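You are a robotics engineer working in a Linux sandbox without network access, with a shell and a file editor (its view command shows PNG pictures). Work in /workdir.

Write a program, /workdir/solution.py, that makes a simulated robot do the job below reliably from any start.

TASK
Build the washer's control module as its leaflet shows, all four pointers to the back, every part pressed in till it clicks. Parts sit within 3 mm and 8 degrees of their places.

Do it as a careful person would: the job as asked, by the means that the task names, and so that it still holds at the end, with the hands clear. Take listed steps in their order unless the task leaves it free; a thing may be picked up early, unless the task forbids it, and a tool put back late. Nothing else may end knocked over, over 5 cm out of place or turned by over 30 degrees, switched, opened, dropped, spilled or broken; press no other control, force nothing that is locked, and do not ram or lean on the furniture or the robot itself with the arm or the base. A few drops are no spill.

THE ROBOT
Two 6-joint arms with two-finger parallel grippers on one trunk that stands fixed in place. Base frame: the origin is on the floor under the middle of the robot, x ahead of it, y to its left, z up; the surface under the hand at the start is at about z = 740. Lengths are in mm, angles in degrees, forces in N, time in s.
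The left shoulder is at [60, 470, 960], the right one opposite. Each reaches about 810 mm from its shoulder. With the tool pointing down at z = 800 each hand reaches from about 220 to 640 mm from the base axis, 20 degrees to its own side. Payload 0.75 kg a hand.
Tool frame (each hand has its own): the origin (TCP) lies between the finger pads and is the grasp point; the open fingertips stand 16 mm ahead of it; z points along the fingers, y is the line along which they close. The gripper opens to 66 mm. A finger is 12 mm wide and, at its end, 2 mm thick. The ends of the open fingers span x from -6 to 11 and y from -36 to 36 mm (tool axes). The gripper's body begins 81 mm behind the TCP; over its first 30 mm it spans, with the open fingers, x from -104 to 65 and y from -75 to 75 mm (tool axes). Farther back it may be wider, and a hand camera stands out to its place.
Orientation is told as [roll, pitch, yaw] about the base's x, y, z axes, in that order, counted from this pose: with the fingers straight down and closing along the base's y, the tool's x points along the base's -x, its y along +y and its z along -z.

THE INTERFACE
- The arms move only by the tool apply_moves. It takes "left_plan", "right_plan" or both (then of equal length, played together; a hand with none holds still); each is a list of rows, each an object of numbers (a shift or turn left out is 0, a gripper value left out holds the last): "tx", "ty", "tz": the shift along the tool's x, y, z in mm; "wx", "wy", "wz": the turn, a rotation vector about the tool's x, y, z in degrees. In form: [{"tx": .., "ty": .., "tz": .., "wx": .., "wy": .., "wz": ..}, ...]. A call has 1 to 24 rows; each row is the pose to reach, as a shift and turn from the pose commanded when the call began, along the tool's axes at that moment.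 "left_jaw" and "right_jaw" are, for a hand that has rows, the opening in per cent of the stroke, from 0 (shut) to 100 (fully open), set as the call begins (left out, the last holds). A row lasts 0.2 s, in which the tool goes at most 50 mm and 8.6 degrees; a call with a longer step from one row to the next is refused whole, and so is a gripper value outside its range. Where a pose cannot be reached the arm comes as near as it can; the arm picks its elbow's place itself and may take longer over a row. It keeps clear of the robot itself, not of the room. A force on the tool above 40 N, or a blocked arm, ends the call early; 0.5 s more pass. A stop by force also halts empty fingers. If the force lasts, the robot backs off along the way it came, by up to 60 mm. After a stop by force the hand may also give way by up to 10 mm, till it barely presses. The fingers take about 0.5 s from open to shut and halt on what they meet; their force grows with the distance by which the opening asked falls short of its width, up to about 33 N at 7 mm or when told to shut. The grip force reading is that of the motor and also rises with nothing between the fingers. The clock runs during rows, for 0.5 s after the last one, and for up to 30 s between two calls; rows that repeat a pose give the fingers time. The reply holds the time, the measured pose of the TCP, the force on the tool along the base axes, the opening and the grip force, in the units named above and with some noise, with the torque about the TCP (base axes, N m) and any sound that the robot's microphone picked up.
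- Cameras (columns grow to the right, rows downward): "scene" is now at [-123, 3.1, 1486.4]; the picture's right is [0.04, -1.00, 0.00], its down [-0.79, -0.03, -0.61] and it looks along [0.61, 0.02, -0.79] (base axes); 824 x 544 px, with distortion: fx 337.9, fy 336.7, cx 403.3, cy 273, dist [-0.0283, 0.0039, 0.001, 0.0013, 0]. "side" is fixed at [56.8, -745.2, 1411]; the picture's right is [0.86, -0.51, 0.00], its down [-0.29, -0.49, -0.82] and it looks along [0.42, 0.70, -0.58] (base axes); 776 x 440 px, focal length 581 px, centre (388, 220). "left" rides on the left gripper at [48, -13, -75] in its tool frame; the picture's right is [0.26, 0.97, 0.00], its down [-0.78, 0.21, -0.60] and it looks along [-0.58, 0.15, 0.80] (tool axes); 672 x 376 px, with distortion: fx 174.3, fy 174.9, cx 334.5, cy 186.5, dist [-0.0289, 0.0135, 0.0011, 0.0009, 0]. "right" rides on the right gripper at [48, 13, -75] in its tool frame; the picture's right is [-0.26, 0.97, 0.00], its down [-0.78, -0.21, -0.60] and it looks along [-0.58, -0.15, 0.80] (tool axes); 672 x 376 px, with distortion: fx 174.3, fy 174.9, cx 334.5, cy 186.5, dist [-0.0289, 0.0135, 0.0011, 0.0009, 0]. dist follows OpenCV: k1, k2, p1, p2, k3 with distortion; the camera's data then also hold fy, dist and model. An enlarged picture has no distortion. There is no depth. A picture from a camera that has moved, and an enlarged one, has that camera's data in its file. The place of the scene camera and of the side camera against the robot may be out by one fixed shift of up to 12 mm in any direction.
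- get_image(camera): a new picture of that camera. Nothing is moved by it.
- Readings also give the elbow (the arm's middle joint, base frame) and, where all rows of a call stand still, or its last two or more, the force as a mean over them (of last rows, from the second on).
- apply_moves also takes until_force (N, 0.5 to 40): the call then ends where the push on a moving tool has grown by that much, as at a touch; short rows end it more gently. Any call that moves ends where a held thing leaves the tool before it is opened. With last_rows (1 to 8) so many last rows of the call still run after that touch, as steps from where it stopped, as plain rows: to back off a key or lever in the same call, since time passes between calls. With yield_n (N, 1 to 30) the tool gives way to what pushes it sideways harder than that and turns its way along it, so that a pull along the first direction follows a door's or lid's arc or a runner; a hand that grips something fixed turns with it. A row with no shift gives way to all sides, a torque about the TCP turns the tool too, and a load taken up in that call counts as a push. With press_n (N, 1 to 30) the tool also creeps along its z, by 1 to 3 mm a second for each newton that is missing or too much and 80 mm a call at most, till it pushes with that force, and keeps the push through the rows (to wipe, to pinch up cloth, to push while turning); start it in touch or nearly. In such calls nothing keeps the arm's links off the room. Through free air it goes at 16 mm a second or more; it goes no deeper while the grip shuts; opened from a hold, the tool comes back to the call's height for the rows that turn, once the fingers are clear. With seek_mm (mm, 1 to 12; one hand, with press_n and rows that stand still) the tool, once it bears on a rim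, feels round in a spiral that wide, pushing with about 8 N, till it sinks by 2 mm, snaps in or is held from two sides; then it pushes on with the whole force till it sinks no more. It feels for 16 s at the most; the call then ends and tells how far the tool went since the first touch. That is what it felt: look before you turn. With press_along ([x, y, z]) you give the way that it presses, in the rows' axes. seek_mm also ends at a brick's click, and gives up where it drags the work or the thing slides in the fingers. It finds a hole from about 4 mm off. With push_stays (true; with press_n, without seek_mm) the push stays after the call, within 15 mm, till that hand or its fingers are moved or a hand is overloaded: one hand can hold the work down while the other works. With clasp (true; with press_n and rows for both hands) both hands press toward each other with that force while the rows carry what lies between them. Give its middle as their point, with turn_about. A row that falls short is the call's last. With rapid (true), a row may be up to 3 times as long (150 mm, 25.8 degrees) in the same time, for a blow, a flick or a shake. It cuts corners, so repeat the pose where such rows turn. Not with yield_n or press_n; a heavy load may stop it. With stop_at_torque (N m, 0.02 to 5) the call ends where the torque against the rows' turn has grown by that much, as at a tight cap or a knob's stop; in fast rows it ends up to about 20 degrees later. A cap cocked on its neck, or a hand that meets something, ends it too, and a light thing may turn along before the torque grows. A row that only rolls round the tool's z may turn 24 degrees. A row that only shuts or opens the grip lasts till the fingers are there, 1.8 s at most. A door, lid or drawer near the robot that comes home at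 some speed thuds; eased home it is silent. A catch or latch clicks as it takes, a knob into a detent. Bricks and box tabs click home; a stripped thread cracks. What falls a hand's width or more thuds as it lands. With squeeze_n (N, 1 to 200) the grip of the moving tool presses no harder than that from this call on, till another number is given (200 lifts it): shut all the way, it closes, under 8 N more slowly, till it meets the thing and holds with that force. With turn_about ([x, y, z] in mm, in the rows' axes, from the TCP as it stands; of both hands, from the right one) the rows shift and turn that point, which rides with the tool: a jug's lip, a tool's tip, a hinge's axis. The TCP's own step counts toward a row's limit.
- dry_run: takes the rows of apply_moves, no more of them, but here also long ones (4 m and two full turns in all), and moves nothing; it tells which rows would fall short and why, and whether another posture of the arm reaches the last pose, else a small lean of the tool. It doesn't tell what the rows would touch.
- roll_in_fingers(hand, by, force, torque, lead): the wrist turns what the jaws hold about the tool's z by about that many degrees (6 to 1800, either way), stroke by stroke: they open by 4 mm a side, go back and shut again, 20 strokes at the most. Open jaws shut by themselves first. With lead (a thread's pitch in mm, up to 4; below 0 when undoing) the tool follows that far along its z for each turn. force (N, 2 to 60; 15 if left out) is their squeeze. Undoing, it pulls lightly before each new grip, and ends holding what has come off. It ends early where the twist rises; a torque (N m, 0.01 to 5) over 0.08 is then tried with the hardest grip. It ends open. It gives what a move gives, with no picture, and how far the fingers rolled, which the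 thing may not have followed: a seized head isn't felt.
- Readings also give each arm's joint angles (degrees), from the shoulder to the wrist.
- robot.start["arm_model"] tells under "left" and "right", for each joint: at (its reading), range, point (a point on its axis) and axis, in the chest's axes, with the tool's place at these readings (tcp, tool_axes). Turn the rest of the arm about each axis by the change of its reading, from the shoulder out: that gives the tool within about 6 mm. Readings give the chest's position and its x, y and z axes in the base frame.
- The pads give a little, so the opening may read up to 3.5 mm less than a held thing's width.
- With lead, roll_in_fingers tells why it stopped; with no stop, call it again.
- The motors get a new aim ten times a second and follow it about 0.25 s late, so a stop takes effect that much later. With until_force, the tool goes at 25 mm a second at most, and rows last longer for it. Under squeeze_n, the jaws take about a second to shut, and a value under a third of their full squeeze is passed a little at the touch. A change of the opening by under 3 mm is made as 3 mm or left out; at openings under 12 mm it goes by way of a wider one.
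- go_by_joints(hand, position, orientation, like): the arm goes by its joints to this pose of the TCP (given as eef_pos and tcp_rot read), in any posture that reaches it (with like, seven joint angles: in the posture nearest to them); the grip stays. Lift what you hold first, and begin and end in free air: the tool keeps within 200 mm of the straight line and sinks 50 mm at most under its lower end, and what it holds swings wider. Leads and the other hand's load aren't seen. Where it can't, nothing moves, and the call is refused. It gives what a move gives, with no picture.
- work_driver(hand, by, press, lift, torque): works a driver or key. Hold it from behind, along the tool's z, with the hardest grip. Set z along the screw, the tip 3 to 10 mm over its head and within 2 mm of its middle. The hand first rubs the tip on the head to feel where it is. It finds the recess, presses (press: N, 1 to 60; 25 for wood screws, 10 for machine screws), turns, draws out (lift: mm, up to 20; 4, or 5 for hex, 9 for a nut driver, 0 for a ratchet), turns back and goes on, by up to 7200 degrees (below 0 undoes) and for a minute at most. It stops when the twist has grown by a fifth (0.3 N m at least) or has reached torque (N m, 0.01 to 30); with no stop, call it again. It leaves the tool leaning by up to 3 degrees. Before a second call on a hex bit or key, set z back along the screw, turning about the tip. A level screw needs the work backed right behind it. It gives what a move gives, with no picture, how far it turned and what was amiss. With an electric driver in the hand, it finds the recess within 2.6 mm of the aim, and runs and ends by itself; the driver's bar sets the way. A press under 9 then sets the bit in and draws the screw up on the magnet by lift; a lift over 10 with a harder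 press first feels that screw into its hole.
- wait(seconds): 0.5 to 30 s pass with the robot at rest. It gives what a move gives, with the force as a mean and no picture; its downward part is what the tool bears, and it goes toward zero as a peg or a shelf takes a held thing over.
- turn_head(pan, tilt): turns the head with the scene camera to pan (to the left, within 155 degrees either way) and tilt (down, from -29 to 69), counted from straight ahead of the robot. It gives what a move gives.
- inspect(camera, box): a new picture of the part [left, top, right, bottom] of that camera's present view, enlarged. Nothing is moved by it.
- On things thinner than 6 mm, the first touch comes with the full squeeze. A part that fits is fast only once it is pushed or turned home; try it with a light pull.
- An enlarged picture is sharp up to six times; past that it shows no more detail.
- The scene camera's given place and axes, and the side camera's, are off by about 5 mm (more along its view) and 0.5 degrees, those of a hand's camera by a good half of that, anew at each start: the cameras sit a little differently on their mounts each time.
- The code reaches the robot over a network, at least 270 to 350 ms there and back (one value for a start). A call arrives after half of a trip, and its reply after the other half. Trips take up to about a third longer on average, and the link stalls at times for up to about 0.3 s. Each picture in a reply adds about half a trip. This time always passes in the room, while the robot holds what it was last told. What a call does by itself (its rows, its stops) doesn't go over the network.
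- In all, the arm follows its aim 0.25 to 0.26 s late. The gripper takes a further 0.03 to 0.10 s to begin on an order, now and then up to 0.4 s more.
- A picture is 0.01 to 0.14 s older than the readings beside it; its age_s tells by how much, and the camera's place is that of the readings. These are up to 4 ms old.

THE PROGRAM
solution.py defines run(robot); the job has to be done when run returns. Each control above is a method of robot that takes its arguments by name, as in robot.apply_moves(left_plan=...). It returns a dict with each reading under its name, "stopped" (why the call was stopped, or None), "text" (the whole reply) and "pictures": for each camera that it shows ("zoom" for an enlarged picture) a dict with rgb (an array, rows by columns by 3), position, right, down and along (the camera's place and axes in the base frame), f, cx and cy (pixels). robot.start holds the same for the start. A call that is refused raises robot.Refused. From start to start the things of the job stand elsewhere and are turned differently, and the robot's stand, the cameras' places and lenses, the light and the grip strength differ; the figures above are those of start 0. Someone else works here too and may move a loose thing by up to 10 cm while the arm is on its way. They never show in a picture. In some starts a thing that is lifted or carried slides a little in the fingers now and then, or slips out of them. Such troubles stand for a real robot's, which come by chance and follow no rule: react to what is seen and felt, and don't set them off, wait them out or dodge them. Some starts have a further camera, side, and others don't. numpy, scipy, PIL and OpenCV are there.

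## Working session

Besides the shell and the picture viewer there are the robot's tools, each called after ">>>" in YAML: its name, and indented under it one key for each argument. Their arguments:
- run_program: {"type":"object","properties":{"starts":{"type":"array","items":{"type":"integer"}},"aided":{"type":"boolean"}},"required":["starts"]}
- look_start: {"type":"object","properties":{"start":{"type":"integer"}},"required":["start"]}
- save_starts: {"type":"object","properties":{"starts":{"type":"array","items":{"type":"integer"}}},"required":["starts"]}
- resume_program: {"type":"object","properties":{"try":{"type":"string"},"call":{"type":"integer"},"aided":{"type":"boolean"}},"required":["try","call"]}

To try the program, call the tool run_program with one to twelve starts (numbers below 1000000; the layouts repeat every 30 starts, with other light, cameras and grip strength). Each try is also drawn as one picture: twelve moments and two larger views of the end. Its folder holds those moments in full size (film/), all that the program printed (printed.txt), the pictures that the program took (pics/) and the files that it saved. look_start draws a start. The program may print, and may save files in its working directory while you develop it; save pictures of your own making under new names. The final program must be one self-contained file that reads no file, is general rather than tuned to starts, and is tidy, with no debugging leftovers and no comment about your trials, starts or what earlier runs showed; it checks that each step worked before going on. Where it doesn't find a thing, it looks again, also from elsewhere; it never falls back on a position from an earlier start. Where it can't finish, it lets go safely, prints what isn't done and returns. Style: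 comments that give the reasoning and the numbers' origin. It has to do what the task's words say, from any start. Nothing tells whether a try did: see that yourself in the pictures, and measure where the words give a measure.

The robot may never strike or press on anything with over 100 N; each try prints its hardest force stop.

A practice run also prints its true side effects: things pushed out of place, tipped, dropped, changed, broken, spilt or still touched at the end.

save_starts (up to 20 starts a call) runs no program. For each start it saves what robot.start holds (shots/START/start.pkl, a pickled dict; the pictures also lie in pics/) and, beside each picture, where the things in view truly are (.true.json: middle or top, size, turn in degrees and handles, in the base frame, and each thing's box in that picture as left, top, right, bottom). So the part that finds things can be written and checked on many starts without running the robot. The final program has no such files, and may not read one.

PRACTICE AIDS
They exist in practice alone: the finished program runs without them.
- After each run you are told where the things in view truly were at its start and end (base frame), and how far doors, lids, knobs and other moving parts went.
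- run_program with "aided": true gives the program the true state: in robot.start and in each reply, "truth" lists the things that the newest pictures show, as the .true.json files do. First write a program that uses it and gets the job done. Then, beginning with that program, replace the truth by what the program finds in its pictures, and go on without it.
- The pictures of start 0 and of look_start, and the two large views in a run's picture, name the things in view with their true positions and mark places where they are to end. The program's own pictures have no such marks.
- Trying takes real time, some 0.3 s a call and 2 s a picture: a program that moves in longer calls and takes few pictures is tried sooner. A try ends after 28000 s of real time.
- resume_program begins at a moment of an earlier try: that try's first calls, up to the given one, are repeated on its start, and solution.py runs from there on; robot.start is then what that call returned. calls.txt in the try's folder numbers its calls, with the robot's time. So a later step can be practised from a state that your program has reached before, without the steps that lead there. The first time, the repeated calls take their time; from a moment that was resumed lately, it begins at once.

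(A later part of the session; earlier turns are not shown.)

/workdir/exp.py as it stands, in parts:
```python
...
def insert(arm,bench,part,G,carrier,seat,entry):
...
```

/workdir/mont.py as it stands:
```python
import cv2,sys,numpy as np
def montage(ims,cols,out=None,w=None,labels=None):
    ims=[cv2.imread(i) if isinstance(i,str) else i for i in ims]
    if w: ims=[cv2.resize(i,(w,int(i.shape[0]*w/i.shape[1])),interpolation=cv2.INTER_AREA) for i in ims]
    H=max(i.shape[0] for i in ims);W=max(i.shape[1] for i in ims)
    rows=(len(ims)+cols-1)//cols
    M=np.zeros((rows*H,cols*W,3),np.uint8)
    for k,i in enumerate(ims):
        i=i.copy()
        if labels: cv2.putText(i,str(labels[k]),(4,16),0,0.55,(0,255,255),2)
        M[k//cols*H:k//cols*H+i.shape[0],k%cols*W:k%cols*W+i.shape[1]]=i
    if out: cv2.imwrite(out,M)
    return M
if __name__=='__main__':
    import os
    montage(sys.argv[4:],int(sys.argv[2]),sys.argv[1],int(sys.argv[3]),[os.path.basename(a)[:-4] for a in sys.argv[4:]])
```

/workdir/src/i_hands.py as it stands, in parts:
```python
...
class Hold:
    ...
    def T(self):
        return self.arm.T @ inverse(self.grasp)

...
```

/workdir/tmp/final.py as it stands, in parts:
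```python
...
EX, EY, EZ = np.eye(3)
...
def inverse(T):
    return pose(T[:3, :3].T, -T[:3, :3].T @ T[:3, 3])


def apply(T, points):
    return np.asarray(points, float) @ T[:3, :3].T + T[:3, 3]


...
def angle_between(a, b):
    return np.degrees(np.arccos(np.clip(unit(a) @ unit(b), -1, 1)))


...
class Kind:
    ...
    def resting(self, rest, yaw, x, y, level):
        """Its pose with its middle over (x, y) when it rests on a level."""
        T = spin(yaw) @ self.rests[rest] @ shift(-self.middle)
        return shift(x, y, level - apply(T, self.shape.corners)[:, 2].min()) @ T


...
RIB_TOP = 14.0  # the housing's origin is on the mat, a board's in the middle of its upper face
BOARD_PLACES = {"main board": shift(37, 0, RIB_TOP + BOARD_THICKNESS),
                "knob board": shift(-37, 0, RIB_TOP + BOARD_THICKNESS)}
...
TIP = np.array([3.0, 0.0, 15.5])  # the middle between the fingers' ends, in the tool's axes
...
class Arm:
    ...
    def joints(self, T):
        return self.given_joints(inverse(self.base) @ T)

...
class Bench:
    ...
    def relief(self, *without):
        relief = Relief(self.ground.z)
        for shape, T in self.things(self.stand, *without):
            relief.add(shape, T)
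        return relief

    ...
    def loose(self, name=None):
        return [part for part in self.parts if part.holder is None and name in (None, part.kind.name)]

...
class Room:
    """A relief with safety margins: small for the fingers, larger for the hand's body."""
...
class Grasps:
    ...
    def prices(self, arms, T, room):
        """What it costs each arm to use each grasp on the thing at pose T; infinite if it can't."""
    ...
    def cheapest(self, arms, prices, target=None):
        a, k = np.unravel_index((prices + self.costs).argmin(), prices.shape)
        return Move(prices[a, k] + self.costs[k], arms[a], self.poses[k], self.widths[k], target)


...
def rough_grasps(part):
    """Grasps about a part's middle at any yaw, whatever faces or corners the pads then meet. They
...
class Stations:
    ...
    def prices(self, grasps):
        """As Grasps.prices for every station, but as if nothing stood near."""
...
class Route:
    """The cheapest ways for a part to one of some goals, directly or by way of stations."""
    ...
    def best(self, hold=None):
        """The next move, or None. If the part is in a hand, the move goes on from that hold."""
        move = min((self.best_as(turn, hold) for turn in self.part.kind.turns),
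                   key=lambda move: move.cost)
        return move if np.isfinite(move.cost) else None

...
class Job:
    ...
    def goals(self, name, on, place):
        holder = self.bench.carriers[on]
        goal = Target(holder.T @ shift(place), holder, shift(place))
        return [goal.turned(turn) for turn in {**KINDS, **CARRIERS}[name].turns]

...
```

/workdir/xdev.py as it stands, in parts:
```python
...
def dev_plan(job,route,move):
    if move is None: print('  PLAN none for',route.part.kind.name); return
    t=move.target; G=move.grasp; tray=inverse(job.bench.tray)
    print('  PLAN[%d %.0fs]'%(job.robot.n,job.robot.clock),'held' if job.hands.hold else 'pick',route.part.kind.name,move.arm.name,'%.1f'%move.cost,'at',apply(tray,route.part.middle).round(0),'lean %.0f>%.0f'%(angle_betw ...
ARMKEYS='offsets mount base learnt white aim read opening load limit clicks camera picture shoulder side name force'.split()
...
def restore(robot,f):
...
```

```bash
cd /workdir && cat src/g_parts.py
```

```text
# ---------------------------------------------------------------------------------------------
# The relief of all that stands on the table.
# ---------------------------------------------------------------------------------------------

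class Relief:
    """Heights in cells of 1 mm. The hand comes down from above, so they tell all it can meet."""

    ORIGIN, SIZE = np.array([200, -640]), (720, 1280)

    def __init__(self, z):
        self.z = np.full(self.SIZE, z, np.float32)  # a level, or another relief's heights

    def add(self, shape, T):
        for corners, planes, _ in shape.solids:
            corners, normals = apply(T, corners), planes[:, :3] @ T[:3, :3].T
            low = np.floor(corners[:, :2].min(0) - self.ORIGIN).astype(int).clip(0, self.SIZE)
            high = np.ceil(corners[:, :2].max(0) - self.ORIGIN + 1).astype(int).clip(0, self.SIZE)
            x = np.arange(low[0], high[0])[:, None] + self.ORIGIN[0] - T[0, 3]
            y = np.arange(low[1], high[1])[None, :] + self.ORIGIN[1] - T[1, 3]
            top, bottom = corners[:, 2].max(), corners[:, 2].min()
            for (nx, ny, nz), offset in zip(normals, planes[:, 3]):
                # Upright faces count as very steep; 0.3 mm more keeps thin pins from dropping out.
                z = T[2, 3] - (nx * x + ny * y + offset - 0.3 * (1 - abs(nz))) \
                    / (nz if abs(nz) > 1e-3 else 1e-3)
                top, bottom = (top, np.maximum(bottom, z)) if nz < -1e-3 \
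                    else (np.minimum(top, z), bottom)
            window = self.z[low[0]:high[0], low[1]:high[1]]
            np.maximum(window, np.where(top >= bottom, top, 0), out=window, casting="unsafe")
        return self

    def grown(self, margin):
        disc = cv2.getStructuringElement(cv2.MORPH_ELLIPSE, (2 * margin + 1,) * 2)
        return Relief(cv2.dilate(self.z, disc))

    def under(self, points):
        i = np.rint(points[..., 0] - self.ORIGIN[0]).astype(int).clip(0, self.SIZE[0] - 1)
        j = np.rint(points[..., 1] - self.ORIGIN[1]).astype(int).clip(0, self.SIZE[1] - 1)
        return self.z[i, j]

    def gap(self, points):
        """How far a set of points, or each of several sets, could sink."""
        return (points[..., 2] - self.under(points)).min(-1)


# ---------------------------------------------------------------------------------------------
# Finding loose parts: by colour, then by silhouette, then by edges.
# ---------------------------------------------------------------------------------------------

# Colours against white, measured in pictures: the mean and the spread of log(red / green),
# log(blue / green) and log(brightness). The table's wood throws a warm light on what lies on it, so
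# black and cream have a second entry for the sides of such parts.
COLOURS = (("mat", (-0.22, 0.12, -0.4), (0.05, 0.04, 0.4)),
           ("wood", (0.16, -0.26, -0.25), (0.05, 0.06, 0.35)),
           ("shadow", (0.21, -0.33, -0.9), (0.06, 0.07, 0.35)),
           ("black", (-0.03, 0.05, -1.55), (0.13, 0.12, 0.33)),
           ("black", (0.13, -0.14, -1.35), (0.08, 0.06, 0.27)),
           ("blue", (-0.56, 0.57, -0.5), (0.15, 0.10, 0.45)),
           ("red", (0.85, -0.06, -0.55), (0.22, 0.08, 0.55)),
           ("orange", (0.46, -0.68, -0.3), (0.08, 0.16, 0.5)),
           ("yellow", (0.11, -0.77, -0.25), (0.06, 0.18, 0.4)),
           ("green", (-0.66, -0.45, -0.6), (0.16, 0.14, 0.45)),
           ("cream", (0.015, -0.12, -0.25), (0.03, 0.04, 0.45)),
           ("cream", (0.06, -0.165, -0.5), (0.035, 0.035, 0.2)),
           ("white", (-0.015, 0.015, -0.1), (0.035, 0.03, 0.3)),
           ("brass", (0.02, -0.33, -1.1), (0.12, 0.16, 0.4)))
MAT_COLOUR = np.array([0.505, 0.635, 0.725])  # the steadiest measure of a camera's white
NAMES = list(dict.fromkeys(colour[0] for colour in COLOURS)) + ["grey"]
DECOYS = {"display": "red", "jumper": "black"}  # its digits and its loop are no pins
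FLOOR, HIDDEN = 100, 101  # more values of a backdrop than the colours' numbers
GRAIN = 0.6               # mm to a pixel while silhouettes are compared


def colour_shares(rgb, white):
    """For each colour, how likely each pixel has it."""
    level = np.log(rgb.astype(np.float32) / np.float32(white) + 0.04)
    features = (level[..., 0] - level[..., 1], level[..., 2] - level[..., 1], level.max(-1))
    odds = collections.defaultdict(float)
    for name, means, spreads in COLOURS:
        square = sum(((f - m) / s) ** 2 for f, m, s in zip(features, means, spreads))
        odds[name] += (1 + square / 8) ** -5.5 / float(np.prod(spreads))  # a bell with wide skirts
    total = sum(odds.values()) + 0.3
    return {name: odd / total for name, odd in odds.items()}


def white_of(views, tray):
    """How white looks to a camera, from the mat in its pictures."""
    grid = apply(tray, [(x, y, 0) for x in range(-200, 90, 8) for y in range(-340, 340, 8)])
    seen = []
    for view in views:
        uv = view.project(grid)
        seen.append(view.colours(uv[view.inside(uv) & (apply(inverse(view.T), grid)[:, 2] > 0)]))
    rgb = np.vstack(seen)[:, 0]
    return np.median(rgb[(rgb[:, 2] > 1.15 * rgb[:, 0]) & (rgb[:, 1] > 60)], 0) / MAT_COLOUR


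def backdrop(view, things):
    """The depths and the colours' numbers that the known things, as (shape, pose), would show."""
    depth = np.full((view.height, view.width), 1e5, np.float32)
    labels = np.full(depth.shape, FLOOR, np.uint8)
    for shape, T in things:
        view.cast(shape, T, depth, labels, lambda c: FLOOR if c == "mat" else NAMES.index(c))
    for shape, T, _ in view.covers:
        view.cast(shape, T, depth, labels, lambda c: HIDDEN)
    labels[view.rgb.max(2) == 0] = HIDDEN  # outside the picture
    return depth, labels


def near_mask(mask, reach):
    return cv2.dilate(mask.astype(np.uint8), np.ones((2 * reach + 1,) * 2, np.uint8)) > 0


class Spot:
    """The surroundings of a point in one view, ready to be compared with poses of a part."""

    def __init__(self, view, point, things, size=76.0):
        self.view = view.facing(point, size, GRAIN)
        self.close = np.linalg.norm(point - view.T[:3, 3]) / view.f < 0.3  # mm to a pixel
        self.sharp = view.facing(point, size, 0.2 if self.close else 0.3)
        self.shares = colour_shares(self.view.rgb, view.white)
        self.depth, self.behind = backdrop(self.view, things)
        self.maps = {}

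    def evidence(self, kind):
        """One layer for each of the kind's colours: from 1 where it shows to -1 where it does not.

        It is near 0 where something else may stand before the part, or would look the same."""
        if kind.name not in self.maps:
            shares, layers = self.shares, []
            hidden = near_mask(self.behind == HIDDEN, 2)
            floor = shares["mat"] + shares["wood"]
            against = np.where(near_mask(self.behind != FLOOR, 1), 0.3, 0.4 + 0.6 * floor)
            for colour in kind.colours:
                p = shares[colour]
                if colour == "brass":  # pins are thin and take on their surroundings' colour
                    own = shares[kind.colour] + shares.get(DECOYS.get(kind.name), 0)
                    p = np.maximum(p, 0.6 * (1 - floor - own).clip(0))
                elif colour == kind.colour:  # across print and highlights
                    p = cv2.morphologyEx(p, cv2.MORPH_CLOSE, np.ones((5, 5), np.uint8))
                    if self.close:  # a whole face may glare, or lie in the hand's shadow
                        p = np.maximum(p, 0.55 * (1 - floor - shares["shadow"]) * (self.behind == FLOOR))
                same = near_mask(self.behind == NAMES.index(colour), 2)
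                layer = np.where(hidden, 0, np.where(same, 0.5 * (p - 0.5).clip(None, 0),
                                                     p - (1 - p) * against))
                # Pins and marks are small but tell which way the part lies: they count more. What
                # the body earns where they are is theirs too, so that they are not a loss.
                layers.append(1.5 * layer + layers[0].clip(0) if layers else layer)
            self.maps[kind.name] = np.dstack(layers).astype(np.float32)
        return self.maps[kind.name]

    def gain(self, kind, T):
        """The area, in square mm, that a pose explains less that which speaks against it."""
        image = np.zeros(self.behind.shape, np.uint8)
        self.view.cast(kind.shape, T, self.depth + 0.5, image, lambda c: 1 + kind.colours.index(c))
        evidence = self.evidence(kind)
        around = near_mask(image, 5) & ~near_mask(image, 2)  # the colour should end with the part
        return GRAIN ** 2 * (sum(evidence[image == k + 1, k].sum() for k in range(len(kind.colours)))
                             - 0.6 * evidence[around, 0].clip(0).sum())

    def shown(self, kind, T):
        """The share of a pose's silhouette that nothing known hides."""
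        images = np.zeros((2, *self.behind.shape), np.uint8)
        for image, depth in zip(images, (self.depth + 0.5, np.full_like(self.depth, 1e5))):
            self.view.cast(kind.shape, T, depth, image, lambda c: 1)
        return images[0, self.behind != HIDDEN].sum() / max(images[1].sum(), 1)

    def slide(self, kind, T, reach):
        """Slides a rough drawing of a pose across the picture: the best gain, its middle's ray."""
        image = np.zeros(self.behind.shape, np.uint8)
        height = apply(inverse(T), self.view.T[:3, 3])[2]
        for corners, _, colour in sorted(kind.shape.solids,  # they are stacked along Z
                                         key=lambda solid: -abs(height - solid[0][:, 2].mean())):
            self.view.paint(image, apply(T, corners), 1 + kind.colours.index(colour))
        u, v, width, height = cv2.boundingRect(image)
        if not width:
            return -np.inf, None
        left, top = max(u - reach, 0), max(v - reach, 0)
        drawing = image[v:v + height, u:u + width, None] == 1 + np.arange(len(kind.colours))
        gains = cv2.matchTemplate(
            self.evidence(kind)[top:v + height + reach, left:u + width + reach],
            drawing.astype(np.float32), cv2.TM_CCORR)
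        _, gain, _, (du, dv) = cv2.minMaxLoc(gains)
        middle = self.view.project(apply(T, kind.middle)) + (left + du - u, top + dv - v)
        return gain * GRAIN ** 2, self.view.rays(middle)


def any_turns(count):
    """Evenly spread orientations, by the super-Fibonacci spiral."""
    s = np.arange(count) + 0.5
    r, a, b = np.sqrt(s / count), 2 * np.pi * s / np.sqrt(2), 2 * np.pi * s / 1.533751168755
    rest = np.sqrt(1 - r ** 2)
    turns = Rotation.from_quat(np.c_[r * np.sin(a), r * np.cos(a), rest * np.sin(b),
                                     rest * np.cos(b)]).as_matrix()
    return turns


def landings(kind, R, eye, ray, relief):
    """The poses, with the part's middle on a ray, in which it just touches what is below."""
    turned = pose(R) @ shift(-kind.middle)
    heights = np.arange(TABLE_HEIGHT + 75, TABLE_HEIGHT, -0.5)
    middles = eye + ray * ((heights - eye[2]) / min(ray[2], -0.1))[:, None]
    gaps = relief.gap(apply(turned, kind.probes) + middles[:, None])
    touching = np.flatnonzero((gaps[:-1] > 0) & (gaps[1:] <= 0))
    return [shift(middles[k] - EZ * max(gaps[k + 1], -0.5) * (gaps[k] < 1) + ray * 0.3) @ turned
            for k in touching]


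def judge(kind, T, spots, spread, covers):
    """Fits a pose by its edges. Returns its worth (square mm explained, on average) and the pose."""
    views = [spot.sharp for spot in spots]
    T, share, _ = fit(views, kind.shape, T, spread, covers, (7, 4, 2.5) if spots[0].close else (5, 3, 2))
    if not spots[0].close:
        return np.mean([spot.gain(kind, T) for spot in spots]) + 0.7 * kind.area * (share - 0.7), T
    # From close by, edges are surer than colours; a part shows about 4 * sqrt(area) mm of them. But
    # they are sharper than a camera's pose is known, so each view may place the part by itself.
    worth = 0.0
    for spot, view in zip(spots, views):
        free = fit([view], kind.shape, T, (2, 2, 2, 3, 3, 3), covers, (4, 2.5, 1.5))[0]
        worth += 0.55 * spot.gain(kind, free) \
            + 0.11 * np.sqrt(kind.area) * sum(support(view, kind, free, covers))
    return worth / len(spots), T


def spread_for(T, across, up, tilt, yaw):
    """A covariance that is given in the base's axes, in those of a pose."""
    carry = np.kron(np.eye(2), T[:3, :3].T)
    return carry @ np.diag(np.array([across, across, up, tilt, tilt, yaw]) ** 2) @ carry.T


def rest_turns(kind, rests):
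    """The orientations of a kind on some of its rests, at all yaws that differ."""
    return [about(2, yaw) @ rest[:3, :3] for k, rest in enumerate(rests)
            for yaw in np.arange(0, 180 if abs(rest[2, 2]) > 0.99 and not kind.round else 360,
                                 12.0 if k == 0 or not kind.round else 45.0)]


def best_pose(kind, spots, point, relief, covers, turns=None, most=10, reach=16):
    """Looks for a part near a point: resting in one of some orientations, or else leaning anyhow."""
    spot, eye, anyhow = spots[0], spots[0].view.T[:3, 3], turns is None
    if anyhow:
        turns = [R for R in any_turns(500 if kind.round else 1400) if kind.round or R[2, 0] > 0]
    slid = [(*spot.slide(kind, pose(R, point) @ shift(-kind.middle), int(reach / GRAIN)), R)
            for R in turns]
    slid.sort(key=lambda item: -item[0])
    found, tried = [], []
    for gain, ray, R in slid[:60]:
        if len(tried) == most or gain < max(0.7 * slid[0][0], 0.1 * kind.area):
            break
        if any(np.trace(R.T @ other) > 2.87 for other in tried):  # within 20 degrees
            continue
        tried.append(R)
        for T in landings(kind, R, eye, ray, relief):
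            if anyhow:
                found.append(judge(kind, T, spots, spread_for(T, 3, 1.5, 12, 12), covers))
                continue
            lowest = apply(T, kind.probes)[:, 2].min()
            if relief.under(apply(T, kind.middle)) > lowest - 1.5:
                worth, T = judge(kind, T, spots, spread_for(T, 2.5, 0.3, 0.7, 8), covers)
                # What is rare has to explain more: lying on top of something, tilted or upside
                # down, or a knob that doesn't stand.
                rarity = 0.07 * (lowest > TABLE_HEIGHT + MAT_HEIGHT + 3) \
                    + (0.12 * (R[2, 2] < 0.9) if kind.round
                       else 0.04 * (R[2, 2] < -0.9 or 0.3 < R[2, 2] < 0.9))
                found.append((worth - rarity * kind.area, T))
    return max(found, key=lambda item: item[0], default=(-np.inf, None))


# ---------------------------------------------------------------------------------------------
# The bench: where everything is believed to be.
# ---------------------------------------------------------------------------------------------

LEAFLET_X = 165.0  # the leaflet leans back from a foot that is 50 mm or more behind the mat
SEAT_GAP = 1.0     # a part that has clicked stands this high over its socket
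NEEDED = collections.Counter(name for name, _, _ in itertools.chain(*STEPS))


def sliding(A, B):
    """The level motion that gives pose A the place and the yaw of pose B."""
    return shift(*B[:2, 3]) @ spin(heading(B[:3, 0]) - heading(A[:3, 0])) @ shift(*-A[:2, 3])


class Part:
    def __init__(self, kind, T, worth=1.0):
        self.kind, self.worth = kind, worth  # worth: about 1 for a part in plain sight
        self.holder, self.own = None, T      # what it has been put into, and its pose on that
        self.clicked, self.punches = False, 0
        self.sticks = False                  # whether it has been found to lift the module along

    def put_into(self, holder, seat):
        self.holder, self.own = holder, shift(0, 0, SEAT_GAP * (self.kind.name in KINDS)) @ seat
        self.punches = 0

    @property
    def T(self):
        return self.own if self.holder is None else self.holder.T @ self.own

    @property
    def middle(self):
        return apply(self.T, self.kind.middle)

    @property
    def tilt(self):
        return angle_between(self.T[:3, 2], EZ)

    @property
    def root(self):
        return self if self.holder is None else self.holder.root

    def slide_to(self, T):
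        """Takes over the place and the yaw of a pose, with all that it is built into."""
        self.root.own = sliding(self.T, T) @ self.root.own

    def alike(self, T):
        """Of a pose and its half turn, if that is as good, the one nearer to the present pose."""
        if self.kind.pins and (self.T[:3, :2] * T[:3, :2]).sum() < 0:
            return T @ spin(180)
        return T


class Bench:
    def __init__(self, tray):
        self.level, self.limit = tray[2, 3], tray[0, 3] + LEAFLET_X
        self.stand = Part(Kind("tray", TRAY, [((0, 0, 0), (0, 0, 0))], 0.0), tray)
        self.ground = Relief(self.level - MAT_HEIGHT).add(TRAY, tray)
        self.carriers = {name: Part(kind, tray @ STAND_PLACES[name])
                         for name, kind in CARRIERS.items()}
        self.parts = []
        self.shunned = []      # the (arm, tool pose) at which something has gone wrong
        self.mirages = []      # the (kind, point) of parts that a close look did not find
        self.suspects = set()  # the (carrier, x, y) of seats in which a part was last seen askew

    @property
    def tray(self):
        return self.stand.T

    def things(self, *without):
        """All that is known, as (shape, pose), but for some parts or carriers."""
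        return [(part.kind.shape, part.T) for part in
                [self.stand, *self.carriers.values(), *self.parts] if part not in without]

    def relief(self, *without):
        relief = Relief(self.ground.z)
        for shape, T in self.things(self.stand, *without):
            relief.add(shape, T)
        return relief

    def clearance(self, points, relief=None, above=1.0):
        """How far points are from all that stands on the mat, and from the mat's edge."""
        z = (relief or self.ground).z - self.level
        free = ((z < above) & (z > -3)).astype(np.uint8)
        return Relief(cv2.distanceTransform(free, cv2.DIST_L2, 5)).under(points)

    def covers(self, view, point, *without, reach=45.0):
        """The solids that may stand between a camera and what is near a point."""
        sight, shape = unit(view.T[:3, 3] - point), Shape()
        for thing, T in self.things(*without):
            for solid in thing.solids:
                corners = apply(T, solid[0]) - point
                radius = np.linalg.norm(np.ptp(corners, axis=0)) / 2
                middle = corners.mean(0)
                if np.linalg.norm(middle - sight * max(middle @ sight, 0)) < radius + reach:
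                    single = Shape()
                    single.solids = [solid]
                    shape.add(single, T)
        return [(shape, np.eye(4), 0.0)]

    def identify(self, kinds, views, point, *without, guesses=(), relief=None):
        """The part, of one of some kinds, that best explains what views show near a point. Guesses
        are poses in which there is reason to expect the first kind."""
        things, relief = self.things(*without), relief or self.relief(*without)
        spots = [Spot(view, point, things) for view in views]
        covers = self.covers(views[0], point, *without)
        found = []
        for kind in kinds:
            for rests, most in ((kind.rests, 6), (kind.tilts, 2)):
                found.append((*best_pose(kind, spots, point, relief, covers,
                                         rest_turns(kind, rests), most), kind))
            for top, _ in NESTS if kind.pins else ():
                T = self.tray @ shift(top)
                if np.linalg.norm(T[:2, 3] - point[:2]) < 25:
                    found.append((*judge(kind, T, spots, (1.5, 2, 0.5, 2, 2, 8), covers), kind))
        for T in guesses:
            spread = spread_for(T, 1.5, 0.5, 2, 4) if len(guesses) == 1 else (1.5, 1.5, 1.5, 4, 4, 4)
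            worth, T = judge(kinds[0], T, spots, spread, covers)
            found.append((worth + 0.07 * kinds[0].area, T, kinds[0]))
        worth, T, kind = max(found, key=lambda item: item[0])
        if worth < 0.85 * kind.area and (guesses or worth > 0.05 * kind.area):
            for kind in kinds:  # leaning on something is rare: it has to explain clearly more
                worth, T = best_pose(kind, spots, point, relief, covers)
                rarity = 0.16 if kind.round else 0.13 if spots[0].close else 0.09
                found.append((worth - rarity * kind.area, T, kind))
        for _, T, kind in sorted(found, key=lambda item: -item[0])[:3 if spots[0].close else 1]:
            for other in (T @ turn for turn in kind.lookalikes if T is not None):
                if relief.gap(apply(other, kind.probes)) > -4:
                    worth, other = judge(kind, other, spots, spread_for(other, 1.5, 1, 4, 4), covers)
                    found.append((worth - 0.08 * kind.area, other, kind))
        worth, T, kind = max(found, key=lambda item: item[0])
        return Part(kind, T, worth / kind.area)

    def loose(self, name=None):
        return [part for part in self.parts if part.holder is None and name in (None, part.kind.name)]

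    def forget(self, part):
        """Drops a small part from the list, so that it will be looked for anew."""
        self.parts = [other for other in self.parts if other is not part]

    def socket_under(self, part):
        """The carrier and the seat of a socket that a loose part may stand in, or None."""
        for name, on, place in itertools.chain(*STEPS):
            off = apply(inverse(self.carriers[on].T), part.middle) - place
            if name == part.kind.name and np.hypot(*off[:2]) < 12 and off[2] > 0:
                return self.carriers[on], shift(place)
        return None

    def missing(self):
        return NEEDED - collections.Counter(part.kind.name for part in self.parts)

    def patches(self, view, colours):
        """Patches of some colours that nothing known explains, largest first: (colour, point)."""
        gap = np.linalg.norm(view.T[:3, 3] - view.on_level(
            np.array([view.width, view.height]) / 2, self.level))
        small = view.scaled(min(gap / view.f / 0.9, 1))  # about 0.9 mm to a pixel
        shares, behind = colour_shares(small.rgb, view.white), backdrop(small, self.things())[1]
        found = []
        for colour in colours:
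            mask = (shares[colour] > 0.5) & ~near_mask(behind == NAMES.index(colour), 3) \
                & ~near_mask(behind == HIDDEN, 4)
            if colour == "black":  # shadows lie along and under things
                mask &= (shares[colour] > 0.75) & ~near_mask(behind != FLOOR, 3)
            mask = cv2.morphologyEx(mask.astype(np.uint8), cv2.MORPH_OPEN, np.ones((4, 4), np.uint8))
            count, _, stats, middles = cv2.connectedComponentsWithStats(mask)
            for area, uv in zip(stats[1:, cv2.CC_STAT_AREA], middles[1:]):
                point = small.on_level(uv, self.level + 8)
                x, y, _ = apply(inverse(self.tray), point)
                if 25 < area < 6000 and -262 < x < 230 and abs(y) < 480 \
                        and self.ground.under(point) < self.level + 25:
                    found.append((area, colour, point))
        return [item[1:] for item in sorted(found, key=lambda item: -item[0])]

    def built(self, holder, *without):
        """A carrier's shape with all that has been put into it, and those parts."""
        shape, parts = Shape().add(holder.kind.shape, np.eye(4)), []
        for part in [*self.carriers.values(), *self.parts]:
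            if part.holder is holder and part not in without:
                inner, more = self.built(part, *without)
                shape.add(inner, part.own, 0.5)
                parts += [part, *more]
        return shape, parts

    def review(self, view, held=None):
        """Follows the tray and the carriers to where a view shows them, and forgets the loose
        parts that are not where they were."""
        self.follow_tray(view)
        for carrier in self.carriers.values():
            if carrier.holder is None and carrier is not held:
                self.follow(carrier, view)
        for part in self.loose():
            # From afar, a part that stands on a socket is hard to tell from the module's own.
            if part is not held and part.middle[2] < self.level + 28:
                spot = Spot(view, part.middle, self.things(part))
                worth, _ = judge(part.kind, part.T, [spot], spread_for(part.T, 1.5, 0.5, 1.5, 4),
                                 self.covers(view, part.middle, part))
                shown = spot.shown(part.kind, part.T)
                if shown > 0.35 and worth < (0.5 * shown - 0.25) * part.kind.area:
                    print("forgets", part.kind.name, worth / part.kind.area, shown)  # DEV
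                    self.forget(part)

    def follow_tray(self, view):
        """The tray is loose too, and what lies on it goes along."""
        covers = [(shape, T, 1.0) for shape, T in self.things(self.stand)]
        T, share, _ = refit([view], TRAY, self.tray, (5, 5, 0.2, 0.05, 0.05, 1), covers, 0.8)
        if share < 0.7:
            T, share, _ = search(view, TRAY, self.tray, 150, (8, 8, 0.2, 0.05, 0.05, 2), covers)
        off, turned = distance(T, self.tray)
        print("follows tray %.2f" % share, motion_of(inverse(self.tray) @ T))  # DEV
        if share > 0.6 and (off > 0.8 or turned > 0.15):
            change = sliding(self.tray, T)
            for part in [*self.carriers.values(), *self.parts]:
                if part.holder is None and self.ground.under(part.middle) > self.level - 1:
                    part.own = change @ part.own
            self.stand.own = change @ self.tray
            self.ground = Relief(self.level - MAT_HEIGHT).add(TRAY, self.tray)

    def follow(self, carrier, view):
        shape = self.built(carrier)[0]
        T, share, _ = refit([view], shape, carrier.T, (3, 3, 0.5, 0.4, 0.4, 2), enough=0.8)
        print("follows %s %.2f" % (carrier.kind.name, share), motion_of(inverse(carrier.T) @ T))  # DEV
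        if share > 0.75 and carrier.tilt < 0.5:
            carrier.slide_to(T)
            return
        # Someone has moved it, or it has fallen: it may lie on the mat, or lean on something.
        found = [(sliding(carrier.T, T) @ carrier.T, share + 0.03) if carrier.tilt < 0.5
                 else (T, share - 0.05)]
        low = self.level - shape.corners[:, 2].min()
        for z in (low, low + 10) if carrier.kind.entry else (low,):
            guesses = [shift(*carrier.T[:2, 3], z) @ spin(turn) for turn in range(-180, 180, 4)]
            for _, guess in slide(view.scaled(0.4), shape, guesses, 150, stride=2)[:4]:
                guess = shift(view.on_level(view.project(guess[:3, 3]), z)) \
                    @ spin(heading(guess[:3, 0]))
                T, share, _ = refit([view], shape, guess, (5, 5, 0.5, 0.4, 0.4, 4), enough=0.8)
                found.append((sliding(guess, T) @ guess, share))
                T, share, _ = refit([view], shape, guess, (5, 5, 4, 5, 8, 4), enough=0.8)
                found.append((T, share - 0.05))
        T, share = max(found, key=lambda item: item[1])
        print("   search %.2f" % share, motion_of(inverse(carrier.T) @ T))  # DEV
        if share > 0.62:
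            carrier.own = T
        elif share < 0.5 and carrier.kind.name == "housing":  # the hands must not go near it blind
            raise Trouble("the housing is not to be seen")

    def discover(self, view):
        """Adds the missing parts that a view shows."""
        for _ in range(3):  # parts that touch make one patch: each round takes one of them
            missing, relief = self.missing(), self.relief()
            kinds = [KINDS[name] for name in missing]
            found = [self.identify([kind for kind in kinds if kind.colour == colour], [view], point,
                                   relief=relief)
                     for colour, point in self.patches(view, {kind.colour for kind in kinds})]
            count = len(self.parts)
            for part in sorted(found, key=lambda part: -part.worth * part.kind.area ** 0.3):
                if self.credible(part) and self.missing()[part.kind.name] and all(
                        np.linalg.norm(np.cross(other.middle - part.middle,
                                                unit(part.middle - view.T[:3, 3]))) > 10
                        for other in self.parts):
                    self.parts.append(part)
            if count == len(self.parts) or not self.missing():
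                return

    def credible(self, part):
        """Whether a sighting is worth a close look. Shadows and the wood's grain can pass for black
        and cream; for the bright colours a glimpse will do, unless it has misled before."""
        if part.worth < 0.22:
            return False
        misled = any(kind is part.kind and np.linalg.norm(point - part.middle) < 15
                     for kind, point in self.mirages)
        return part.worth > (0.55 if misled else 0.36 * (part.kind.colour in ("black", "cream", "white")))
```

```bash
cd /workdir && grep -n "def checkpoint" -A28 xdev.py; grep -n "^def run" -A45 xdev.py; cat tmp/hs.py | head -30; cat core.py
```

```text
89:def checkpoint(job,place):
90-    print('PLACE[%d %.0fs cpu %.0f real %.0f]'%(job.robot.n,job.robot.clock,time.process_time(),time.time()-T0),place[0],tuple(float(x) for x in place[2]))
91-    if job.hands.hold is not None or not DEV['shots']: return
92-    b=job.bench; allp=[*b.carriers.values(),*b.parts]
93-    st=dict(n=job.robot.n,arms=[{k:getattr(a,k) for k in ARMKEYS} for a in job.arms],tray=b.tray,head=job.head,picture=job.picture,berth=job.berth,
94-        parts=[(p.kind.name,p.own,p.worth,None if p.holder is None else p.holder.kind.name,p.clicked) for p in allp])
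95-    for d in [st['picture']]+[a['picture'] for a in st['arms']]: pass
96-    def slim(p): return dict(p,rgb=np.broadcast_to(np.uint8(0),p['rgb'].shape).shape)
97-    st['picture']=slim(st['picture'])
98-    for a in st['arms']: a['picture']=slim(a['picture'])
99-    pickle.dump(st,open('ck%04d.pkl'%job.robot.n,'wb'))
100-def restore(robot,f):
101-    st=pickle.load(open(f,'rb')); job=Job.__new__(Job); job.robot=robot; robot.n=st['n']; job.tables,job.troubles={},0; job.mishaps=(Trouble, robot.Refused, ArithmeticError, LookupError, ValueError)
102-    def fat(p): return dict(p,rgb=np.zeros(p['rgb'],np.uint8))
103-    job.arms=[]
104-    for d in st['arms']:
105-        a=Arm.__new__(Arm); vars(a).update(d); a.robot=robot; a.picture=fat(d['picture']); job.arms.append(a)
106-    job.head,job.picture,job.berth=st['head'],fat(st['picture']),st['berth']
107-    b=job.bench=Bench(st['tray']); job.hands=Hands(job.arms,b); b.limit=job.arms[0].limit
108-    for name,own,worth,holder,clicked in st['parts']:
109-        p=b.carriers[name] if name in CARRIERS else Part(KINDS[name],own,worth)
110-        p.own,p.clicked,p.holder=own,clicked,holder and b.carriers[holder]
111-        if name in KINDS: b.parts.append(p)
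112-    return job
113-def run(robot):
114-    import contextlib, traceback
115-    robot=Tap(robot)
116-    with open('log.txt','w',buffering=1) as f, contextlib.redirect_stdout(f):
117-        try:
113:def run(robot):
114-    import contextlib, traceback
115-    robot=Tap(robot)
116-    with open('log.txt','w',buffering=1) as f, contextlib.redirect_stdout(f):
117-        try:
118-            if robot.start.get('clock',0)>1:
119-                job=DEV['job']=restore(robot,open('/workdir/resume_%d.txt'%start_number()).read().strip())
120-                for place in job.undone(list(itertools.chain(*PLACES)))[:1]: checkpoint(job,place); job.attempt(job.fill,*place)
121-            else:
122-                job=DEV['job']=Job(robot); job.prepare()
123-            job.build(); job.finish(); job.survey()
124-        except Exception: traceback.print_exc(file=f)
125-    job=DEV['job']; left=job.undone(list(itertools.chain(*PLACES)))
126-    print('calls',robot.n,'troubles',job.troubles,'cpu %.0f'%time.process_time(),'undone',[p[0] for p in left])
"""offline hold set"""
import sys; sys.path.insert(0,'/workdir')
from core import *
import json,re
NM={'nylon clip':'clip','jumper plug':'jumper','plug-in fuse':'fuse','display module':'display','cycle dial':'dial','option knob':'knob'}
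def true_tray(n):
    T=[t for f in glob.glob('/workdir/shots/%d/pics/*.true.json'%(n%30)) for t in json.load(open(f))['things']]
    mb=[t for t in T if t['name'].startswith('main')][0]['centre']; return np.array([mb[0]-36,mb[1]-230,751.])
def loadp(f):
    d=pickle.load(open(f,'rb')); v=View.__new__(View); vars(v).update(d)
    v.rgb=cv2.imdecode(d['jpg'],1)[...,::-1].copy(); v.image=cv2.GaussianBlur(v.rgb.astype(np.float32),(0,0),0.8)
    v.covers=[(fingers_shape(v.opening),v.tool,1.5)] if 'opening' in d else []
    v.start=int(re.search(r'start(\d+)',f).group(1)); v.name='%d/%s'%(v.start,os.path.basename(f)[1:5]); return v
def err(v,kind,T,tray=None):
    L=[t for t in v.truth if NM.get(t['name'],t['name'])==kind.name]
    if not L: return None
    c=apply(inverse(v.tray if tray is None else tray)@T,(0,0,(kind.height-kind.pins)/2))+true_tray(v.start)
    t=min(L,key=lambda t:np.linalg.norm(t['centre']-c))
    return np.linalg.norm(c-t['centre']),angle_between(T[:3,2],EZ)-t['tilt']
if __name__=='__main__':
    crops=[];labels=[]
    for f in sorted(glob.glob('runs/028_start*/v*_hold.pkl')):
        v=loadp(f)
        if v.kind not in KINDS: continue
        k=KINDS[v.kind]; e=err(v,k,v.expected)
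        if e and (e[0]>3.5 or abs(e[1])>6):
            print(v.name,v.kind,'exp %.1f %.0f'%e,'slid %.1f %.0f'%err(v,k,v.slid))
            crops.append(draw(v,k.shape,v.expected,v.covers)[20:360,150:520]); labels.append(v.name+' '+v.kind)
    montage(crops,8,'tmp/o.png',250,labels)
import glob,os,pickle
_here=os.path.dirname(os.path.abspath(__file__))
for _f in sorted(glob.glob(_here+'/src/[a-y]_*.py')):
    exec(compile(open(_f).read(),_f,'exec'))
np.set_printoptions(precision=2,suppress=True,linewidth=160)
from mont import montage
def load(f):
    p=pickle.load(open(f+'.pkl','rb')); p['rgb']=cv2.imread(f+'.png')[...,::-1].copy(); v=View(p); v.meta=p; v.name=os.path.basename(f); return v
def loadv(f):
    f=f[:-3] if f.endswith('.vw') else f
    v=View.__new__(View); vars(v).update(pickle.load(open(f+'.vw','rb'))); v.rgb=cv2.imread(f+'.png')[...,::-1].copy()
    v.image=cv2.GaussianBlur(v.rgb.astype(np.float32),(0,0),0.8); v.name=os.path.basename(f)
    v.white=getattr(v,'white',np.full(3,200.))
    v.covers=[(fingers_shape(v.opening),v.tool,1.5)] if hasattr(v,'opening') else []
    return v
```

```bash
cd /workdir && cat > tmp/ft.py <<'E'
import sys; sys.path.insert(0,'/workdir')
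from core import *
from tmp.hs import loadp
src=open('xdev.py').read(); a=src.index('def restore'); exec(src[a:src.index('def run',a)])
class R: Refused=KeyError
job=restore(R(),'runs/032_start46/ck0608.pkl'); b=job.bench
p=b.loose('fuse')[0]
def show(p):
    room=Room(b,b.relief(p)); print('at',apply(inverse(b.tray),p.middle))
    g=rough_grasps(p)
    for s in (0,0.4,0.7,1):
        g.slack=s; pr=g.prices(job.arms,p.T,room); m=g.cheapest(job.arms,pr); T=p.T@m.grasp
        print(' slack',s,m.arm.name,'%.1f'%m.cost,'n',np.isfinite(pr).sum(),'lean %.0f'%angle_between(T[:3,2],-EZ),'w %.1f'%m.width,'tip',apply(T,TIP)-p.middle, 'elbow %.0f'%m.arm.joints(T)[2])
    r=Route(job,p,job.goals('fuse','main board',(14,-78,10.5))); m=r.best(); print(' route',m and (m.cost,m.arm.name,m.width))
show(p)
import glob; print(glob.glob('runs/032_start46/v*')[:5])
for f in sorted(glob.glob('runs/032_start46/v01[2-3]*')): print(f)
own=p.own.copy()
for yaw in range(0,180,20):
    for rest in (0,):
        p.own=p.kind.resting(rest,yaw,*apply(b.tray,(95.3,92.8,0))[:2],b.level); print('yaw',yaw,end=' '); show(p)
E
time python tmp/ft.py 2>&1 | tail -70
```

```text
at [115.85  96.38  -5.93]
 slack 0 left inf n 0 lean 0 w 20.4 tip [-0.   -0.    0.47] elbow nan
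 slack 0.4 left 10.9 n 1 lean 40 w 19.4 tip [ 0.   -0.    1.53] elbow 41
 slack 0.7 left 10.9 n 1 lean 40 w 19.4 tip [ 0.   -0.    1.53] elbow 41
 slack 1 left 10.9 n 1 lean 40 w 19.4 tip [ 0.   -0.    1.53] elbow 41
 route None
['runs/032_start46/v0692_hold.pkl', 'runs/032_start46/v0843_hold.pkl', 'runs/032_start46/v0540_hold.pkl', 'runs/032_start46/v0174_hold.pkl', 'runs/032_start46/v0836_find.pkl']
runs/032_start46/v0125_find.pkl
runs/032_start46/v0128_find.pkl
yaw 0 at [95.3 92.8  5. ]
 slack 0 left 5.5 n 319 lean 40 w 16.6 tip [-0.   0.   0.5] elbow 49
 slack 0.4 left 5.5 n 340 lean 40 w 16.6 tip [-0.   0.   0.5] elbow 49
 slack 0.7 left 5.5 n 369 lean 40 w 16.6 tip [-0.   0.   0.5] elbow 49
 slack 1 left 5.5 n 389 lean 40 w 16.6 tip [-0.   0.   0.5] elbow 49
 route (np.float64(16.375738844254762), 'left', np.float64(15.0))
yaw 20 at [95.3 92.8  5. ]
 slack 0 left 6.5 n 316 lean 40 w 20.6 tip [0.01 0.07 0.5 ] elbow 49
 slack 0.4 left 6.5 n 337 lean 40 w 20.6 tip [0.01 0.07 0.5 ] elbow 49
 slack 0.7 left 6.5 n 362 lean 40 w 20.6 tip [0.01 0.07 0.5 ] elbow 49
 slack 1 left 6.5 n 385 lean 40 w 20.6 tip [0.01 0.07 0.5 ] elbow 49
 route None
yaw 40 at [95.3 92.8  5. ]
 slack 0 left 6.8 n 323 lean 32 w 24.4 tip [2.92 2.63 0.  ] elbow 49
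 slack 0.4 left 6.8 n 345 lean 32 w 24.4 tip [2.92 2.63 0.  ] elbow 49
 slack 0.7 left 6.8 n 373 lean 32 w 24.4 tip [2.92 2.63 0.  ] elbow 49
 slack 1 left 6.8 n 397 lean 32 w 24.4 tip [2.92 2.63 0.  ] elbow 49
 route None
yaw 60 at [95.3 92.8  5. ]
 slack 0 left 6.7 n 328 lean 32 w 24.0 tip [2.   3.46 0.  ] elbow 48
 slack 0.4 left 6.7 n 356 lean 32 w 24.0 tip [2.   3.46 0.  ] elbow 48
 slack 0.7 left 6.7 n 384 lean 32 w 24.0 tip [2.   3.46 0.  ] elbow 48
 slack 1 left 6.7 n 403 lean 32 w 24.0 tip [2.   3.46 0.  ] elbow 51
 route None
yaw 80 at [95.3 92.8  5. ]
 slack 0 left 6.8 n 333 lean 36 w 22.7 tip [0.62 0.28 0.  ] elbow 46
 slack 0.4 left 6.8 n 359 lean 36 w 22.7 tip [0.62 0.28 0.  ] elbow 46
 slack 0.7 left 6.8 n 385 lean 36 w 22.7 tip [0.62 0.28 0.  ] elbow 46
 slack 1 left 6.8 n 415 lean 36 w 22.7 tip [0.62 0.28 0.  ] elbow 46
 route None
yaw 100 at [95.3 92.8  5. ]
 slack 0 left 5.7 n 327 lean 36 w 18.4 tip [-0.  0.  0.] elbow 46
 slack 0.4 left 5.7 n 351 lean 36 w 18.4 tip [-0.  0.  0.] elbow 46
 slack 0.7 left 5.7 n 384 lean 36 w 18.4 tip [-0.  0.  0.] elbow 46
 slack 1 left 5.7 n 411 lean 36 w 18.4 tip [-0.  0.  0.] elbow 46
 route None
yaw 120 at [95.3 92.8  5. ]
 slack 0 left 4.7 n 327 lean 36 w 15.0 tip [0. 0. 0.] elbow 50
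 slack 0.4 left 4.7 n 348 lean 36 w 15.0 tip [0. 0. 0.] elbow 50
 slack 0.7 left 4.7 n 384 lean 36 w 15.0 tip [0. 0. 0.] elbow 50
 slack 1 left 4.7 n 408 lean 36 w 15.0 tip [0. 0. 0.] elbow 50
 route (np.float64(25.926273087806933), 'left', np.float64(15.0))
yaw 140 at [95.3 92.8  5. ]
 slack 0 left 4.6 n 328 lean 32 w 15.5 tip [ 0. -0.  0.] elbow 48
 slack 0.4 left 4.6 n 346 lean 32 w 15.5 tip [0. 0. 0.] elbow 51
 slack 0.7 left 4.6 n 388 lean 32 w 15.5 tip [0. 0. 0.] elbow 51
 slack 1 left 4.6 n 405 lean 32 w 15.5 tip [0. 0. 0.] elbow 51
 route (np.float64(25.36762360236449), 'left', np.float64(15.0))
yaw 160 at [95.3 92.8  5. ]
 slack 0 left 4.8 n 328 lean 32 w 16.1 tip [-0.  0.  0.] elbow 50
 slack 0.4 left 4.8 n 350 lean 32 w 16.1 tip [-0.  0.  0.] elbow 50
 slack 0.7 left 4.8 n 387 lean 32 w 16.1 tip [-0.  0.  0.] elbow 50
 slack 1 left 4.8 n 407 lean 32 w 16.1 tip [-0.  0.  0.] elbow 50
 route (np.float64(25.368437401481092), 'left', np.float64(15.0))
real	0m11.120s
user	0m10.978s
sys	0m0.228s
```

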